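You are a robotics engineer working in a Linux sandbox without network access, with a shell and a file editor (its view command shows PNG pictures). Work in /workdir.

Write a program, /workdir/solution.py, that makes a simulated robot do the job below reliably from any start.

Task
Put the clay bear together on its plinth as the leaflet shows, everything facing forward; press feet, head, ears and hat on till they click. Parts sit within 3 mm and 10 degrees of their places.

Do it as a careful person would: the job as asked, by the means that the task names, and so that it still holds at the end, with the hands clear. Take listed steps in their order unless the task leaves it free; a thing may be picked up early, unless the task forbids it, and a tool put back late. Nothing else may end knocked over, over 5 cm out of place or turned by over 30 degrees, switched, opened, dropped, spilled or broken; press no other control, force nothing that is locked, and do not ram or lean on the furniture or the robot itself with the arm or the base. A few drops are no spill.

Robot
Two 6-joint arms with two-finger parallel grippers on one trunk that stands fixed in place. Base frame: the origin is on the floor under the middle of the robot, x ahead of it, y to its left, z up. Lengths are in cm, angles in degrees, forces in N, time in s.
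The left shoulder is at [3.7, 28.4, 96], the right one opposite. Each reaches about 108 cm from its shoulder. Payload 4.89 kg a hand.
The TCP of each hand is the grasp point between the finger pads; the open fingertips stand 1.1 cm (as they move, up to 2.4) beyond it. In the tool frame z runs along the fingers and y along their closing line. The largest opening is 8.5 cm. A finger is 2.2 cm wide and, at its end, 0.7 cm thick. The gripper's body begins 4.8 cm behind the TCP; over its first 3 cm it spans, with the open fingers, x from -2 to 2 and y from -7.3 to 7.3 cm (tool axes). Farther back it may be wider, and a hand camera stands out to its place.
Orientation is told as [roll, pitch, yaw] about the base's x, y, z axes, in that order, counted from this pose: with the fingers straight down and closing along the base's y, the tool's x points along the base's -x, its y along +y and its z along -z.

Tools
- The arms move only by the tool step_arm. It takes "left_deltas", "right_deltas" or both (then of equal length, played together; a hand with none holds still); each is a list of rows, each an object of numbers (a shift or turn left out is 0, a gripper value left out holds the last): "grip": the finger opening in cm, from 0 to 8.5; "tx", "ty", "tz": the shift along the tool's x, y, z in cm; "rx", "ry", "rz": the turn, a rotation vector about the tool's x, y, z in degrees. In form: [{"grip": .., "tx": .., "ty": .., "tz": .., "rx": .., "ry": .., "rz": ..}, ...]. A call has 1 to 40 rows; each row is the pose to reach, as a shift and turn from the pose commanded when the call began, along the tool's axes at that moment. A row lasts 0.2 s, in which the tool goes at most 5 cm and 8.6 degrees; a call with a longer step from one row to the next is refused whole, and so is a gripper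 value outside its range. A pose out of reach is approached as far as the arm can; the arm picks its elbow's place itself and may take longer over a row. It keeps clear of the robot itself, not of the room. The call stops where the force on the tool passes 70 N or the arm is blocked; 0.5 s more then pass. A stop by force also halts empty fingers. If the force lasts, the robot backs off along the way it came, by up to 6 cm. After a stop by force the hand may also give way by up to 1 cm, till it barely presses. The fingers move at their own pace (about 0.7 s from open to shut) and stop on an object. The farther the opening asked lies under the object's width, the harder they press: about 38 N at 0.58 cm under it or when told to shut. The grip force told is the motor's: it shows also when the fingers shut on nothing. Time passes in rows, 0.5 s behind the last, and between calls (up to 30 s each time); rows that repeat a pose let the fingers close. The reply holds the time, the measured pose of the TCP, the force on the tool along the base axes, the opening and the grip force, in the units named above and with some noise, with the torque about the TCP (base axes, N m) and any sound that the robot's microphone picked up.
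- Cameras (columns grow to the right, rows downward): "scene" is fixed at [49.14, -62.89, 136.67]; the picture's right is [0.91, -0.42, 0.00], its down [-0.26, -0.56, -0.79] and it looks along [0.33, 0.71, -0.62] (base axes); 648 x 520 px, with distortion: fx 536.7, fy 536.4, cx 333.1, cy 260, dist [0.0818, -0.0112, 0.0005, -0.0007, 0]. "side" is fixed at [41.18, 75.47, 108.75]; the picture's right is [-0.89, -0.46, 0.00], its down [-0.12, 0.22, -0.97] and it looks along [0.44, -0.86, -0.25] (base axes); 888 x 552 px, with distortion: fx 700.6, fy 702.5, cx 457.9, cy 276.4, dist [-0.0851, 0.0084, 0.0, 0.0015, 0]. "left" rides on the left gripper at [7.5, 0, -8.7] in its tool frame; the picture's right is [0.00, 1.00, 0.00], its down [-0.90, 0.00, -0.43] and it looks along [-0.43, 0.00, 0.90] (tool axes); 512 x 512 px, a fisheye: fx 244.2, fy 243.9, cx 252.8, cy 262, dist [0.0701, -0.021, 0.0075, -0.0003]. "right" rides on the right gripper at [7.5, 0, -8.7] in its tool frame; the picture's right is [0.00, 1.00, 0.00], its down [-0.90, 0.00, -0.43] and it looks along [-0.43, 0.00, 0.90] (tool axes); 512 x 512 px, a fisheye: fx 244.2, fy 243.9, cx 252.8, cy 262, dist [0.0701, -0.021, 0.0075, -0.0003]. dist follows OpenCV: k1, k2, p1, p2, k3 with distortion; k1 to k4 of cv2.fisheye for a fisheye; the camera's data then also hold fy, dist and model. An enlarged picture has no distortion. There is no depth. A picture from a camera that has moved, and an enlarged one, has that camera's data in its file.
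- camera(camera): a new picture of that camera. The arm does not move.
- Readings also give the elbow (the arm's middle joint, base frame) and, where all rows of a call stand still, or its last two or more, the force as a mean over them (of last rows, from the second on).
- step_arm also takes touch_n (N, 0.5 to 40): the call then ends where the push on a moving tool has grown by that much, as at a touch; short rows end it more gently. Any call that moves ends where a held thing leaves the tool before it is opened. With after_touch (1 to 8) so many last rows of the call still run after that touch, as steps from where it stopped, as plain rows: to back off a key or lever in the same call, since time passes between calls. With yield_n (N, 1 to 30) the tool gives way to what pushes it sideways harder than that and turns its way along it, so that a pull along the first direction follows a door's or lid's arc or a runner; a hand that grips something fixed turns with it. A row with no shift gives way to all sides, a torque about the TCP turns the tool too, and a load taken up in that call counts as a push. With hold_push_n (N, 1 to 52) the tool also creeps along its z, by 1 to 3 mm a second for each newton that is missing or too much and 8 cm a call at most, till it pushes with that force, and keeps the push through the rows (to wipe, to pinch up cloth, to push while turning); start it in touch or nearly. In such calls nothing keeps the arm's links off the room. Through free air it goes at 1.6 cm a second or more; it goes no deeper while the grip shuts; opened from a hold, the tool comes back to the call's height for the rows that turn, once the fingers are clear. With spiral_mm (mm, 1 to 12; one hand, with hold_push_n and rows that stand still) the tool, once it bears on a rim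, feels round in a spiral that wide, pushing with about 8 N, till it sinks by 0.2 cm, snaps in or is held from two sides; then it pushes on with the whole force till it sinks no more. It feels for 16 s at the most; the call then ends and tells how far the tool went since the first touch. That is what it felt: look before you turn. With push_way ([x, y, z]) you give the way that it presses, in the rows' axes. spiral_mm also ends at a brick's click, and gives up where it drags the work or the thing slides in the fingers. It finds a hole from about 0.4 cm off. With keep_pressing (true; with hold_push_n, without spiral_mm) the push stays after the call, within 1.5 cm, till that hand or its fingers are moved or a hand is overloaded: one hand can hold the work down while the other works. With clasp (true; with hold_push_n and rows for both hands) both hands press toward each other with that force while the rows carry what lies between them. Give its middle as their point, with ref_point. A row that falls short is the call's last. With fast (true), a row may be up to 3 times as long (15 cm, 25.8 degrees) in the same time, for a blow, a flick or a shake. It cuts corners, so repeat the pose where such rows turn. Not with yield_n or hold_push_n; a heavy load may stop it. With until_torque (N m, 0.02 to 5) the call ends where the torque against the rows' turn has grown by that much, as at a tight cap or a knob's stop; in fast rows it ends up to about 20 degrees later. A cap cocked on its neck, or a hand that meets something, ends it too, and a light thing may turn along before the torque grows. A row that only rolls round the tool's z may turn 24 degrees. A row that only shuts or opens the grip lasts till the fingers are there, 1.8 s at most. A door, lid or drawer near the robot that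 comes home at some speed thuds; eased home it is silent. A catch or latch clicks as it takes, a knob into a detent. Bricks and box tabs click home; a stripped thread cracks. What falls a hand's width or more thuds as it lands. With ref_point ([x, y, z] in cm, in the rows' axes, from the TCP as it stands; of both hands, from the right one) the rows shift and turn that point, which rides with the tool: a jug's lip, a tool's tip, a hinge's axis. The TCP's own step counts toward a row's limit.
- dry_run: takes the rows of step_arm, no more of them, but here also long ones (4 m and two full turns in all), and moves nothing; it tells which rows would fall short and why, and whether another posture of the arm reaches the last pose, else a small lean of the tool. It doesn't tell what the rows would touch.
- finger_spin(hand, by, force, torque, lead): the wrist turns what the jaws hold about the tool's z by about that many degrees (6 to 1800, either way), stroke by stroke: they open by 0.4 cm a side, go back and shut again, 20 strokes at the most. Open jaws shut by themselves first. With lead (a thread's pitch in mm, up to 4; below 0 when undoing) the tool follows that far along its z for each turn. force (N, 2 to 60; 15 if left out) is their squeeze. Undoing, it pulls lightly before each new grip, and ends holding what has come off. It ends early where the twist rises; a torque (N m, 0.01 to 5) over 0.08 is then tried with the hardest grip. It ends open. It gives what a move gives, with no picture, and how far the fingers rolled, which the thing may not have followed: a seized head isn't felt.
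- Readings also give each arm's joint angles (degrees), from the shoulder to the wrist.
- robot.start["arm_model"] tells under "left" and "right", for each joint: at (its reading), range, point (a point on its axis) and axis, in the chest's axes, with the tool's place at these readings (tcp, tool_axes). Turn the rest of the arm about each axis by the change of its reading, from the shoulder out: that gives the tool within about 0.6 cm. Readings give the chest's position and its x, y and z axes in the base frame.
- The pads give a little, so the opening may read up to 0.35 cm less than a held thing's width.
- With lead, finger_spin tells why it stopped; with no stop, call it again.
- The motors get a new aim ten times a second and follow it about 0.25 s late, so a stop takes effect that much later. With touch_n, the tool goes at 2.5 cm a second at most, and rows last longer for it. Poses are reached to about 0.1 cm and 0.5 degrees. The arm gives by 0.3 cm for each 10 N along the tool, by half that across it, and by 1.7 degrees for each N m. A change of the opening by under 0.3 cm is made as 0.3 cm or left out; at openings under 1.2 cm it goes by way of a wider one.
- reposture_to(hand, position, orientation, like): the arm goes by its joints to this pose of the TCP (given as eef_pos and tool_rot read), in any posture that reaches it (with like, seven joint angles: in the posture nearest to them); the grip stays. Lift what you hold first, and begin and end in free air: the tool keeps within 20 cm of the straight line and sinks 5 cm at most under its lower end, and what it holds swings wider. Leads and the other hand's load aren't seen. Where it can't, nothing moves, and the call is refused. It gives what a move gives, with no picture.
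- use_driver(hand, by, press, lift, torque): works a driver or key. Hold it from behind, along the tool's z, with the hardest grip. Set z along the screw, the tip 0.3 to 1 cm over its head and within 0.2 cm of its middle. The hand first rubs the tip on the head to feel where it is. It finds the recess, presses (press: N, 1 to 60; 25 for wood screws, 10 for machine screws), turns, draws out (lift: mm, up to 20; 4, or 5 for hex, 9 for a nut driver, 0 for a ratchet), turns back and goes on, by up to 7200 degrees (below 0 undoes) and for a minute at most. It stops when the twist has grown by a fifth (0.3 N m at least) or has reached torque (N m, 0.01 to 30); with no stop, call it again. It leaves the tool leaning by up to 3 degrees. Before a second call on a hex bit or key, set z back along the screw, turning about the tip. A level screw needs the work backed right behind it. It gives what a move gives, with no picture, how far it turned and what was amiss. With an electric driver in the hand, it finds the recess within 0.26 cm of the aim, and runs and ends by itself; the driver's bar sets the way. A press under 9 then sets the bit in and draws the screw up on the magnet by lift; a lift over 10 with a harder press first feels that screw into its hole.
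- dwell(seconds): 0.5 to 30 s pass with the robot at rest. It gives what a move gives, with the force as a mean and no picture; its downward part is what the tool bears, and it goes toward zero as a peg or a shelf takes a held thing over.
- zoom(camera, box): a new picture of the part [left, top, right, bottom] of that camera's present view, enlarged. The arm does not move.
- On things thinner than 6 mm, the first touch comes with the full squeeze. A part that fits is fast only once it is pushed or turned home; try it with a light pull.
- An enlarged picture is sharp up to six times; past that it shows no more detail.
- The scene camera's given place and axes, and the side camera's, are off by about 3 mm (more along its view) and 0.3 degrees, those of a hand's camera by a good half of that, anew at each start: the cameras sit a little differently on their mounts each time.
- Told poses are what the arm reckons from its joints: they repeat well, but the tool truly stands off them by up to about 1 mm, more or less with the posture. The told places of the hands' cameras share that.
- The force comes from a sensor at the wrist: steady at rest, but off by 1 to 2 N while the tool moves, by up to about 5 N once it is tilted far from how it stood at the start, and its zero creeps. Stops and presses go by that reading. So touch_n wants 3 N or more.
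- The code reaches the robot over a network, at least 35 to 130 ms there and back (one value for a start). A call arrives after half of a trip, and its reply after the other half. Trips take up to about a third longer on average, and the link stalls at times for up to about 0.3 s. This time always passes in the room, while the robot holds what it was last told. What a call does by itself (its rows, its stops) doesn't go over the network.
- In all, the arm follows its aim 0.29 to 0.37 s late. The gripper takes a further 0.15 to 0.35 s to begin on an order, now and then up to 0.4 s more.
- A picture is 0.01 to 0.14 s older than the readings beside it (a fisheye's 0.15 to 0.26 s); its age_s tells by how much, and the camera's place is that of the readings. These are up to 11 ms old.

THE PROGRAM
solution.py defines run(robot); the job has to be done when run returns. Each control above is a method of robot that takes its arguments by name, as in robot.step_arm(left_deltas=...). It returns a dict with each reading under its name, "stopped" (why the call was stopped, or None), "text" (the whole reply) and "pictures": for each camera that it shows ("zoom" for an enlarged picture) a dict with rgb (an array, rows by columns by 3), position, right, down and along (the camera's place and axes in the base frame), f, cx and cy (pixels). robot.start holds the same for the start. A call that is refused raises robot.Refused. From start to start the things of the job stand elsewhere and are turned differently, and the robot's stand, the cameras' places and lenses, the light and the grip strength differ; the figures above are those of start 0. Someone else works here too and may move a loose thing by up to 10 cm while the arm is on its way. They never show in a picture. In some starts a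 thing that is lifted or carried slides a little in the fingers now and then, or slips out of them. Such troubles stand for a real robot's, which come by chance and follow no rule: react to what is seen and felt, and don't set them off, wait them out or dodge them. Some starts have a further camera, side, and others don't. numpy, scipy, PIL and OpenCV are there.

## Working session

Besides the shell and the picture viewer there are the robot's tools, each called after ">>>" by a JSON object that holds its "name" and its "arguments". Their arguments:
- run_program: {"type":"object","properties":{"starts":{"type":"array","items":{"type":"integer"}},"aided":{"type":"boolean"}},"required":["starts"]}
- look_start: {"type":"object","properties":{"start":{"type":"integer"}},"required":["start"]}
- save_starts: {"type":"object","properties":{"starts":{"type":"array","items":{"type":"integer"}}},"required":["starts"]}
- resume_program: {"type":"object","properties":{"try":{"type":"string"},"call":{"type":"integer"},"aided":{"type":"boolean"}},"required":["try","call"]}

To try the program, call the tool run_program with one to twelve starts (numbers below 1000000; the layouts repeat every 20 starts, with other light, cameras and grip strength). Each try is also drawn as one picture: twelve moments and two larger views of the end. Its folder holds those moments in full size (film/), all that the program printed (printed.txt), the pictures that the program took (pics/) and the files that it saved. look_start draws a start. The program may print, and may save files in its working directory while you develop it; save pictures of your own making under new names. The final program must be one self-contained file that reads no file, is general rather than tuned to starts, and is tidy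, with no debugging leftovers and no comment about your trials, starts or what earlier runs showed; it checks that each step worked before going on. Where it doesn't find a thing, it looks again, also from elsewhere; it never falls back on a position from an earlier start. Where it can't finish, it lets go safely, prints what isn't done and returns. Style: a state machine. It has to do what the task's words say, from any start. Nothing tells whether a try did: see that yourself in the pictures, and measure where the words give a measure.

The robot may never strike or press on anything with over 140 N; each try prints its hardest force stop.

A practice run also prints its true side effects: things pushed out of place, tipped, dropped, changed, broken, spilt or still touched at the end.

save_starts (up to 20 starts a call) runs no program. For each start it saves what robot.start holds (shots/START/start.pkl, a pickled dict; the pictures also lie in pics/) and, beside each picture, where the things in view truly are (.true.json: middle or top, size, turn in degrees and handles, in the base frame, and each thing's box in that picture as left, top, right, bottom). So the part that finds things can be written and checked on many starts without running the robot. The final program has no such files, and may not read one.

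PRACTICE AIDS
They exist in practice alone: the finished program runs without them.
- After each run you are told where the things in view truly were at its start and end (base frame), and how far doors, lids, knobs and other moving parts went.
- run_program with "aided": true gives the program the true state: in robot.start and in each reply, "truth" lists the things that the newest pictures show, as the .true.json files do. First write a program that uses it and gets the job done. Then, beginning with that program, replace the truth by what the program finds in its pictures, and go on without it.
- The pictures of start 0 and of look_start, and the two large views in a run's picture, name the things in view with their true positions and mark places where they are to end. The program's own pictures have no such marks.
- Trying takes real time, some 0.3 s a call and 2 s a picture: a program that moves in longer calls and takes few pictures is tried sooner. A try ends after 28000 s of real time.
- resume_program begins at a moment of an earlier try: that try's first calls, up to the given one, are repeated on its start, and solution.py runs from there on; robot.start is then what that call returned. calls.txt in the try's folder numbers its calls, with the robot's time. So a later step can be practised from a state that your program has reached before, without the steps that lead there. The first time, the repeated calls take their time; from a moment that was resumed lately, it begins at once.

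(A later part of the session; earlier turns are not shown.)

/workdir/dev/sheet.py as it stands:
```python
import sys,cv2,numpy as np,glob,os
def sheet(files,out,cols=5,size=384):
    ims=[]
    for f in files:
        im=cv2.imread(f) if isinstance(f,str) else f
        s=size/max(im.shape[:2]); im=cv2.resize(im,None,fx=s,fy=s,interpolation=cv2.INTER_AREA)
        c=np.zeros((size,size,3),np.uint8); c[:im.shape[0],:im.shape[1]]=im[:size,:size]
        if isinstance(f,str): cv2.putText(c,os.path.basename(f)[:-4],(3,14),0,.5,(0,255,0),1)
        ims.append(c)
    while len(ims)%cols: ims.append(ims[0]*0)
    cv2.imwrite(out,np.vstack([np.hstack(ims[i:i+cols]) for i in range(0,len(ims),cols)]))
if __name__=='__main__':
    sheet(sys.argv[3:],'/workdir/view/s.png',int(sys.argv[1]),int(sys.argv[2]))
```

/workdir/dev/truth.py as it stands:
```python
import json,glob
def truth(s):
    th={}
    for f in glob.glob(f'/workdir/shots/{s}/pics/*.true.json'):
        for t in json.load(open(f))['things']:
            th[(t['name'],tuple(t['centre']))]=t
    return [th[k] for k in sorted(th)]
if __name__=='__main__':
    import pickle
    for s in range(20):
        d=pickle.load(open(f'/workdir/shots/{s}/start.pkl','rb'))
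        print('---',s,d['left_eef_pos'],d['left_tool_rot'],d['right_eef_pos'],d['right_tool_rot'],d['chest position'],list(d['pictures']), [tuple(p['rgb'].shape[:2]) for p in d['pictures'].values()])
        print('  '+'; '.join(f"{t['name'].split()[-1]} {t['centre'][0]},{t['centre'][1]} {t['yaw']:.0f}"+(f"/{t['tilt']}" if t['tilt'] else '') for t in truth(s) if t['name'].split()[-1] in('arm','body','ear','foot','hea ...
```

View /workdir/start0/pics/000_scene.png

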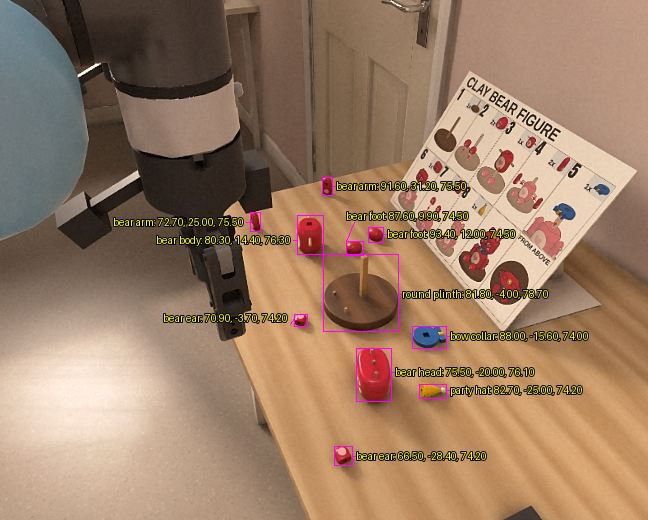

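```bash
cd /workdir && python3 dev/truth.py | head -120; ls runs/006_start0 runs/006_start0/film; ls shots/0 shots/0/pics
```

```text
--- 0 [55.95, 19.92, 98.23] [0.0, 0.0, 0.1] [54.64, -26.91, 105.19] [-0.1, 0.0, -0.1] [-0.01, 0.0, 96.01] ['scene', 'right', 'left', 'side'] [(520, 648), (512, 512), (512, 512), (552, 888)]
  arm 72.7,25.0 -171; arm 91.6,31.2 45; body 80.3,14.4 -111; ear 66.5,-28.4 178/90; ear 70.9,-3.7 140/90; foot 87.6,9.9 87; foot 93.4,12.0 -166; head 75.5,-20.0 -110; collar 88.0,-15.6 78; hat 82.7,-25.0 -67/102; plinth 81.8,-4.0 -90
--- 1 [62.23, 18.51, 108.1] [0.0, -0.1, 0.1] [60.16, -42.35, 107.58] [0.0, 0.0, 0.0] [-0.01, -0.0, 95.99] ['scene', 'right', 'left', 'side'] [(520, 648), (512, 512), (512, 512), (552, 888)]
  arm 66.5,25.9 -74; arm 79.3,4.1 -55; body 57.1,15.8 -59; ear 65.1,-20.1 52/90; ear 67.8,7.2 -69/90; foot 47.0,7.3 -110; foot 53.0,-18.7 -121; head 73.8,-29.0 -147; collar 49.2,-1.3 64; hat 51.4,-9.3 150/102; plinth 66.8,-4.0 -90
--- 2 [64.92, 40.48, 99.8] [0.0, 0.0, 0.0] [52.54, -19.57, 105.58] [0.0, 0.0, -0.1] [0.01, 0.0, 96.0] ['scene', 'right', 'left', 'side'] [(520, 648), (512, 512), (512, 512), (552, 888)]
  arm 65.9,-2.0 -17; arm 90.5,18.8 141; body 72.1,15.3 160; ear 63.8,11.1 -102/90; ear 70.1,-21.2 -176/90; foot 74.0,22.9 163; foot 92.7,23.7 76; head 66.6,-29.3 -101; collar 77.5,-17.8 143; hat 71.3,-9.1 12/102
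--- 3 [67.88, 41.28, 102.63] [0.0, 0.0, 0.0] [54.93, -11.09, 105.5] [0.0, 0.0, 0.0] [-0.01, -0.0, 96.01] ['scene', 'right', 'left', 'side'] [(520, 648), (512, 512), (512, 512), (552, 888)]
  arm 55.0,28.4 172; arm 59.4,-9.4 -162; body 70.1,16.6 144; ear 67.9,-10.6 -107/90; ear 75.9,-12.2 -66/90; foot 55.7,18.8 -174; foot 72.4,35.6 -178; head 75.2,-19.9 -96; collar 54.6,-26.3 36; hat 62.4,-29.8 10/102; plinth 71.8,1.0 -90
--- 4 [59.5, 37.43, 99.17] [0.0, 0.1, 0.0] [57.5, -22.92, 99.88] [0.0, 0.0, 0.0] [0.01, 0.01, 96.02] ['scene', 'right', 'left', 'side'] [(520, 648), (512, 512), (512, 512), (552, 888)]
  arm 54.3,0.2 -158; arm 59.1,10.7 45; body 78.7,18.5 -30; ear 55.0,-22.3 -169/90; ear 82.6,-17.5 62/90; foot 65.4,30.5 178; foot 69.0,16.4 -128; head 84.4,-0.6 -79; collar 68.9,-38.3 36; hat 60.8,-29.8 167/102; plinth 71.8,-4.0 -90
--- 5 [70.92, 30.76, 98.84] [0.0, 0.0, 0.0] [51.66, -21.74, 108.23] [0.0, 0.0, 0.0] [-0.0, 0.0, 95.98] ['scene', 'right', 'left', 'side'] [(520, 648), (512, 512), (512, 512), (552, 888)]
  arm 71.4,14.5 28; arm 82.6,32.0 74; body 66.6,-1.9 119; ear 68.0,-17.1 69/90; ear 93.2,-1.9 -78/90; foot 66.2,27.2 11; foot 77.8,20.3 31; head 82.3,-15.9 169; collar 93.5,15.8 8; hat 83.8,-6.1 -94/102; plinth 81.8,6.0 -90
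--- 6 [58.69, 34.3, 108.21] [0.0, 0.0, 0.0] [58.06, -24.61, 105.09] [0.0, 0.0, 0.0] [-0.01, 0.01, 96.0] ['scene', 'right', 'left', 'side'] [(520, 648), (512, 512), (512, 512), (552, 888)]
  arm 63.3,13.6 -169; arm 83.9,22.3 1; body 72.5,13.9 12; ear 58.7,-7.7 93/90; ear 68.8,-22.0 -61/90; foot 59.2,-2.6 -44; foot 67.7,23.7 -150; head 82.7,9.8 72; collar 77.7,-17.0 -20; hat 80.1,-33.9 101/102; plinth 76.8,-4.0 -90
--- 7 [66.08, 38.66, 106.96] [0.0, 0.0, 0.0] [52.05, -20.81, 102.93] [0.0, 0.0, -0.1] [0.01, -0.01, 96.0] ['scene', 'right', 'left', 'side'] [(520, 648), (512, 512), (512, 512), (552, 888)]
  arm 74.4,16.8 161; arm 93.5,6.6 179; body 69.1,0.5 81; ear 72.8,-27.3 -81/90; ear 85.4,-3.6 -22/90; foot 84.6,32.9 70; foot 85.5,18.8 117; head 70.2,-10.2 138; collar 74.3,29.7 -100; hat 91.7,-8.3 -136/102
--- 8 [63.57, 18.91, 100.31] [0.0, 0.0, 0.0] [52.04, -20.82, 108.02] [0.0, 0.0, 0.0] [0.0, -0.0, 96.01] ['scene', 'right', 'left', 'side'] [(520, 648), (512, 512), (512, 512), (552, 888)]
  arm 75.1,6.5 -14; arm 90.1,-0.1 -69; body 60.5,6.9 -96; ear 60.5,-13.2 -115/90; ear 84.0,-43.7 84/90; foot 82.2,9.2 11; foot 99.4,15.0 159; head 79.5,-29.0 124; collar 71.6,-42.8 18; hat 89.1,-7.3 -13/102; plinth 76.8,-9.0 -90
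--- 9 [52.15, 20.65, 107.09] [0.0, -0.1, 0.0] [51.63, -21.72, 108.47] [0.0, 0.0, 0.0] [0.01, -0.0, 95.99] ['scene', 'right', 'left', 'side'] [(520, 648), (512, 512), (512, 512), (552, 888)]
  arm 59.8,33.0 -49; arm 69.9,23.1 143; body 55.1,21.4 -153; ear 54.1,-28.1 3/90; ear 55.1,-3.3 -36/90; foot 55.8,5.9 24; foot 79.4,17.8 75; head 61.5,-14.7 103; collar 50.4,-20.1 131; hat 63.5,-28.6 180/102; plinth 66.8,1.0 -90
--- 10 [56.24, 33.45, 103.81] [0.0, 0.0, 0.0] [62.75, -22.7, 107.13] [0.0, 0.0, 0.0] [-0.0, -0.01, 96.0] ['scene', 'right', 'left', 'side'] [(520, 648), (512, 512), (512, 512), (552, 888)]
  arm 74.4,19.3 6; arm 90.1,18.6 40; body 63.6,10.3 -19; ear 58.6,0.6 157/90; ear 61.7,-24.9 145/90; foot 54.7,11.1 -49; foot 72.3,8.2 17; head 65.6,-16.5 -111; collar 69.0,-29.1 144; leaflet 91.7,-12.2 -84; hat 78.8,-43.9 134/102; plinth 71.8,-4.0 -90
--- 11 [64.18, 43.14, 97.66] [0.0, 0.0, 0.0] [69.61, -18.89, 99.57] [0.1, 0.0, 0.0] [0.01, 0.01, 95.99] ['scene', 'right', 'left', 'side'] [(520, 648), (512, 512), (512, 512), (552, 888)]
  arm 55.9,16.2 98; arm 71.8,33.7 -90; body 72.5,24.7 111; ear 63.0,19.1 -174/90; ear 80.9,-5.7 174/90; foot 76.7,-5.5 0; foot 83.4,36.0 -149; head 60.6,-16.8 -178; collar 69.3,-11.9 -105; hat 57.0,9.0 -124/102; plinth 71.8,11.0 -90
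--- 12 [54.62, 12.7, 98.32] [0.0, 0.0, 0.0] [67.23, -42.39, 101.7] [0.0, 0.0, 0.0] [0.0, 0.02, 95.99] ['scene', 'right', 'left', 'side'] [(520, 648), (512, 512), (512, 512), (552, 888)]
  arm 56.4,0.6 128; arm 72.1,4.0 -160; body 74.0,13.4 -46; ear 54.3,-13.7 -143/90; ear 66.6,-43.5 -117/90; foot 59.5,-10.4 -19; foot 61.2,1.6 -93; head 55.2,-26.0 -160; collar 72.6,-26.0 -136; leaflet 93.8,-19.3 -85; hat 63.8,-19.4 148/102; plinth 71.8,-9.0 -90
--- 13 [63.46, 32.47, 103.31] [0.0, 0.0, 0.0] [57.77, -15.23, 106.23] [0.0, 0.1, 0.0] [-0.02, 0.0, 96.0] ['scene', 'right', 'left', 'side'] [(520, 648), (512, 512), (512, 512), (552, 888)]
  arm 64.8,31.7 29; arm 89.7,29.4 23; body 78.1,22.0 58; ear 66.8,-16.5 -22/90; ear 83.3,3.5 155/90; foot 56.8,10.8 94; foot 75.0,38.2 146; head 59.9,-0.6 179; collar 61.1,-24.2 154; hat 80.4,-6.6 101/102; plinth 71.8,6.0 -90
--- 14 [52.67, 19.17, 104.48] [0.0, 0.0, 0.0] [60.94, -26.39, 106.59] [0.0, 0.1, -0.1] [0.01, -0.0, 96.01] ['scene', 'right', 'left', 'side'] [(520, 648), (512, 512), (512, 512), (552, 888)]
  arm 70.2,6.2 -8; arm 77.9,23.8 -57; body 80.7,14.8 101; ear 74.3,6.2 -4/90; ear 93.7,-26.4 14/90; foot 65.8,27.9 82; foot 84.8,23.1 102; head 67.2,-31.8 36; collar 70.4,-7.8 59; hat 68.0,-17.7 143/102; plinth 81.8,-4.0 -90
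--- 15 [64.45, 26.42, 98.13] [0.0, 0.0, 0.0] [63.88, -20.71, 105.72] [0.0, 0.0, -0.1] [0.01, -0.03, 95.99] ['scene', 'right', 'left', 'side'] [(520, 648), (512, 512), (512, 512), (552, 888)]
  arm 65.7,8.8 -131; arm 85.7,-4.3 -136; body 84.9,28.1 67; ear 60.2,-16.9 -75/90; ear 69.8,-30.4 142/90; foot 60.2,7.9 56; foot 72.0,19.5 109; head 57.7,-7.5 132; collar 77.9,-19.0 48; hat 66.2,-21.4 104/102; plinth 71.8,-4.0 -90
--- 16 [51.99, 21.09, 105.39] [0.0, -0.1, 0.0] [67.65, -25.05, 104.28] [0.0, 0.0, 0.0] [0.0, -0.01, 95.99] ['scene', 'right', 'left', 'side'] [(520, 648), (512, 512), (512, 512), (552, 888)]
  arm 56.3,5.0 0; arm 70.4,40.0 -73; body 63.7,17.7 -174; ear 60.6,-18.6 69/90; ear 80.1,-3.0 110/90; foot 62.6,25.5 -61; foot 66.3,-8.4 -48; head 67.7,-18.7 46; collar 50.1,4.8 174; hat 75.1,-6.3 18/102; plinth 66.8,6.0 -90
--- 17 [64.83, 44.26, 108.32] [0.0, 0.0, 0.0] [53.99, -15.27, 105.14] [0.0, -0.1, -0.1] [-0.01, -0.01, 95.98] ['scene', 'right', 'left', 'side'] [(520, 648), (512, 512), (512, 512), (552, 888)]
  arm 75.6,19.3 -113; arm 81.8,10.8 -137; body 84.9,30.9 77; ear 60.5,-4.2 76/90; ear 76.0,13.8 -39/90; foot 63.7,16.4 -62; foot 87.4,0.9 -145; head 83.1,19.1 155; collar 88.8,-19.1 -53; hat 80.2,-11.6 -148/102; plinth 76.8,1.0 -90
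--- 18 [53.13, 17.93, 104.9] [0.0, 0.0, 0.0] [54.7, -29.41, 107.99] [0.0, 0.0, 0.0] [-0.0, -0.0, 96.0] ['scene', 'right', 'left', 'side'] [(520, 648), (512, 512), (512, 512), (552, 888)]
  arm 83.4,5.3 -134; arm 92.7,3.7 -112; body 66.8,2.7 -23; ear 81.6,-30.5 -69/90; ear 84.0,-36.3 -126/90; foot 71.7,22.7 157; foot 74.3,15.5 -142; head 87.7,13.1 145; collar 82.8,-24.0 125; hat 74.6,-19.2 110/102
--- 19 [54.92, 11.23, 98.4] [-0.1, -0.1, -0.2] [63.54, -34.43, 98.82] [0.0, 0.0, 0.0] [-0.01, -0.01, 96.01] ['scene', 'right', 'left', 'side'] [(520, 648), (512, 512), (512, 512), (552, 888)]
  arm 59.8,-3.9 129; arm 69.0,15.3 6; body 82.2,10.1 95; ear 58.1,3.7 -25/90; ear 85.4,-36.1 98/90; foot 75.9,-15.1 -59; foot 77.6,21.7 -51; head 60.8,-33.8 97; collar 65.0,-15.8 23; hat 80.4,-30.9 90/102; plinth 76.8,-4.0 -90
runs/006_start0:
calls.txt
film
film.png
pics
printed.txt
solution.py
v000_pre.png
v001_held.png
v002_hover.png
v003_hover.png
v004_done.png
v005_pre.png
v006_held.png
v007_hover.png
v008_hover.png
v009_done.png
v010_pre.png
v011_held.png
v012_hover.png
v013_hover.png
v014_done.png
v015_pre.png
v016_held.png
v017_hover.png
v018_hover.png
v019_done.png
v020_pre.png
v021_held.png
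v022_hover.png
v023_hover.png
v024_done.png
views.pkl

runs/006_start0/film:
00_0s.png
01_19s.png
02_38s.png
03_54s.png
04_68s.png
05_90s.png
06_103s.png
07_132s.png
08_148s.png
09_175s.png
10_207s.png
11_222s.png
shots/0:
pics
start.pkl

shots/0/pics:
000_left.json
000_left.png
000_left.true.json
000_right.json
000_right.png
000_right.true.json
000_scene.json
000_scene.png
000_scene.true.json
000_side.json
000_side.png
000_side.true.json
```

```bash
cd /workdir && python3 dev/sheet.py 5 300 runs/006_start0/v00[0-9]*.png runs/006_start0/v01[0-4]*.png; cat runs/006_start0/printed.txt | cut -c1-220 | head -60
```

```text
calib [81.869 -3.931 73.428] rot [ -0.1   0.1 -90.1] [ 0.086 -0.039 -0.096] rot [ 0.   0.  -0.1]
 pre foot [87.606  9.931 73.551] rot [ 0.1  0.1 87.2] 0.6983471074380165
   down: t=36.6 pos=[87.65, 9.91, 76.24] F=[0.1, 0.2, -0.1] tq=[-0.03, 0.02, 0.06] w=4.01 sq=0.0  
    want [87.61  9.93 76.24]
   shut: t=38.1 pos=[87.65, 9.91, 76.26] F=[0.1, 0.0, -0.1] tq=[0.01, 0.01, 0.05] w=2.57 sq=38.3  
   lift: t=40.2 pos=[87.6, 9.89, 80.21] F=[0.0, 0.3, -0.2] tq=[-0.07, 0.01, 0.0] w=2.57 sq=38.2  
 held [-0.016 -0.016  0.087] rot [ 0.1  0.4 -0. ] 0.782608695652174
 hover [81.917 -3.95  73.494] rot [ -0.1  -0.1 -90.7] 0.6 | slid [-0.003  0.109  0.022] rot [-0.6  0.2  0.1] 0.59
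    off [-0.035 -0.018  0.018] rot [-0.3  0.4 -0.4]
 hover [81.93  -3.934 73.498] rot [ -0.2  -0.1 -90.5] 0.53 | slid [-0.026  0.009 -0.067] rot [-0.4  0.5 -0.8] 0.47
    off [ 0.    -0.013 -0.016] rot [-0.4 -0.2  0.5]
   in: t=56.7 pos=[77.81, -6.07, 78.17] F=[0.3, 0.1, 1.1] tq=[-0.03, 0.04, 0.04] w=2.57 sq=37.8 stopped in row 10 (left hand): the force on the tool changed by as muc {'stopped in row 10 (left hand)': "the force on the t
    left to go 0.097
   press8: t=58.8 pos=[77.83, -6.08, 78.16] F=[0.5, -0.1, 1.7] tq=[0.0, 0.05, 0.03] w=2.57 sq=38.1 stopped in row 7 (left hand): the force on the tool changed by as much {'stopped in row 7 (left hand)': "the force on the
    left to go 0.087
   press14: t=61.5 pos=[77.86, -6.11, 78.13] F=[-2.5, 1.2, 13.2] tq=[0.04, 0.12, 0.03] w=2.57 sq=37.6  
    left to go 0.057
   press22: t=64.6 pos=[77.82, -6.1, 78.02] F=[-6.9, 4.2, 28.9] tq=[0.17, 0.23, 0.01] w=2.57 sq=37.9  {'heard': 'snap'}
    left to go -0.053
   press32: t=68.4 pos=[77.9, -6.14, 77.74] F=[-8.5, 4.3, 44.3] tq=[0.49, 0.39, 0.06] w=2.59 sq=37.9  
    left to go -0.333
   press45: t=72.1 pos=[77.92, -6.16, 77.73] F=[-3.5, 1.6, 4.6] tq=[0.14, 0.14, 0.04] w=2.59 sq=37.5 stopped in row 16 (left hand): the force on the tool passed its limit  {'heard': 'pop', 'stops so far': '1, the hardest
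    left to go -0.343
   rest: t=73.0 pos=[77.92, -6.16, 77.73] F=[-2.9, 1.6, 4.1] tq=[0.13, 0.15, 0.04] w=2.59 sq=37.7  {'stops so far': '1, the hardest at 71 N'}
   open: t=74.8 pos=[77.92, -6.16, 77.74] F=[-0.1, -0.4, -0.1] tq=[0.03, 0.02, 0.01] w=3.31 sq=0.0  {'heard': 'snap', 'stops so far': '1, the hardest at 71 N'}
   away: t=77.3 pos=[77.96, -6.08, 82.53] F=[0.4, -0.3, -0.3] tq=[0.05, 0.08, 0.0] w=3.31 sq=0.0  {'stops so far': '1, the hardest at 71 N'}
 done [ 0.062 -0.009  0.108] rot [-0.2 -0.   1.1] 0.57 0.67
  !! out of reach [ 11.  76.   0.  76.  90. -65.]
  !! out of reach [ 11.  83.   0.  83.  90. -65.]
 pre foot [93.461 12.053 73.544] rot [   0.    -0.2 -165.8] 0.7975206611570248
   down: t=88.7 pos=[93.55, 12.03, 76.24] F=[0.3, -0.3, 0.1] tq=[0.02, 0.04, 0.02] w=4.03 sq=0.1  {'stops so far': '1, the hardest at 71 N'}
    want [93.46 12.06 76.24]
   shut: t=90.3 pos=[93.55, 12.03, 76.25] F=[0.2, -0.3, 0.2] tq=[0.02, 0.02, 0.02] w=2.57 sq=37.6  {'stops so far': '1, the hardest at 71 N'}
   lift: t=91.8 pos=[93.45, 12.07, 78.59] F=[0.4, -0.2, -0.7] tq=[0.03, 0.05, -0.01] w=2.57 sq=37.9  {'left hand out of reach, approached as far as the arm can': 'row 4 (row 4: joint 3 at its end (1 is at the shoulder); 
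 held [-0.158  0.01   0.057] rot [-0.  -0.1  0.1] 0.7449392712550608
  !! out of reach [ 11.  82.   0.  82.  90. -65.]
 hover [81.985 -3.965 73.456] rot [  0.3  -0.2 -93.4] 0.73 | slid [ 0.064  0.046 -0.005] rot [-1.1 -0.1  0.2] 0.62
    off [-0.017 -0.028  0.043] rot [-0.2  0.  -0.1]
 hover [81.977 -4.001 73.442] rot [  0.3  -0.1 -95.2] 0.62 | slid [ 0.005 -0.043  0.01 ] rot [-0.1  0.4 -0.3] 0.32
    off [0.042 0.075 0.016] rot [-0.1  0.1 -0.1]
   in: t=102.5 pos=[78.27, -1.47, 78.74] F=[-0.1, 0.1, 0.6] tq=[0.0, -0.04, 0.02] w=2.57 sq=37.6 stopped in row 5 (left hand): the force on the tool changed by as much {'stops so far': '1, the hardest at 71 N', 'stopped 
    left to go 0.763
   press8: t=104.6 pos=[78.28, -1.48, 78.74] F=[0.2, 0.0, 1.1] tq=[0.0, -0.04, 0.02] w=2.57 sq=38.1 stopped in row 7 (left hand): the force on the tool changed by as much {'stops so far': '1, the hardest at 71 N', 'stopp
    left to go 0.763
   press14: t=107.3 pos=[78.32, -1.51, 78.72] F=[-2.3, 0.9, 13.0] tq=[0.04, 0.06, 0.0] w=2.57 sq=37.8  {'stops so far': '1, the hardest at 71 N'}
    left to go 0.743
   press22: t=110.4 pos=[78.59, -1.64, 78.4] F=[2.8, -1.7, 22.6] tq=[-0.05, -0.01, 0.04] w=2.57 sq=38.2  {'stops so far': '1, the hardest at 71 N'}
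    left to go 0.421
   press32: t=114.1 pos=[78.51, -1.69, 77.73] F=[-1.9, -1.8, 32.6] tq=[0.15, 0.16, 0.05] w=2.57 sq=37.8  {'stops so far': '1, the hardest at 71 N'}
    left to go -0.249
   press45: t=118.7 pos=[78.52, -1.69, 77.72] F=[-10.8, 2.8, 63.3] tq=[0.32, 0.61, 0.05] w=2.59 sq=38.0  {'stops so far': '1, the hardest at 71 N'}
    left to go -0.259
   rest: t=119.6 pos=[78.52, -1.69, 77.72] F=[-10.7, 2.9, 63.4] tq=[0.29, 0.62, 0.07] w=2.59 sq=37.6  {'stops so far': '1, the hardest at 71 N'}
   open: t=121.8 pos=[78.61, -1.71, 77.75] F=[0.0, -0.2, -0.1] tq=[0.03, 0.01, 0.04] w=3.29 sq=0.1  {'stops so far': '1, the hardest at 71 N'}
   away: t=124.3 pos=[78.12, -1.47, 79.13] F=[-0.1, -0.3, -0.6] tq=[0.03, 0.0, 0.0] w=3.19 sq=0.1  {'stops so far': '1, the hardest at 71 N'}
 done [ 0.05  -0.017 -0.039] rot [0.2 0.1 0.2] 0.66 0.0
 pre body [80.326 14.43  73.562] rot [ 1.000e-01  0.000e+00 -1.113e+02] 0.6141732283464567
   down: t=136.4 pos=[80.32, 14.46, 78.54] F=[-0.1, -0.4, 0.4] tq=[0.05, 0.0, 0.03] w=6.19 sq=0.0  {'stops so far': '1, the hardest at 71 N'}
    want [80.32 14.42 78.5 ]
   shut: t=138.3 pos=[80.31, 14.46, 78.56] F=[-0.3, 0.0, 0.2] tq=[0.0, -0.02, 0.02] w=4.8 sq=37.2  {'stops so far': '1, the hardest at 71 N'}
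```

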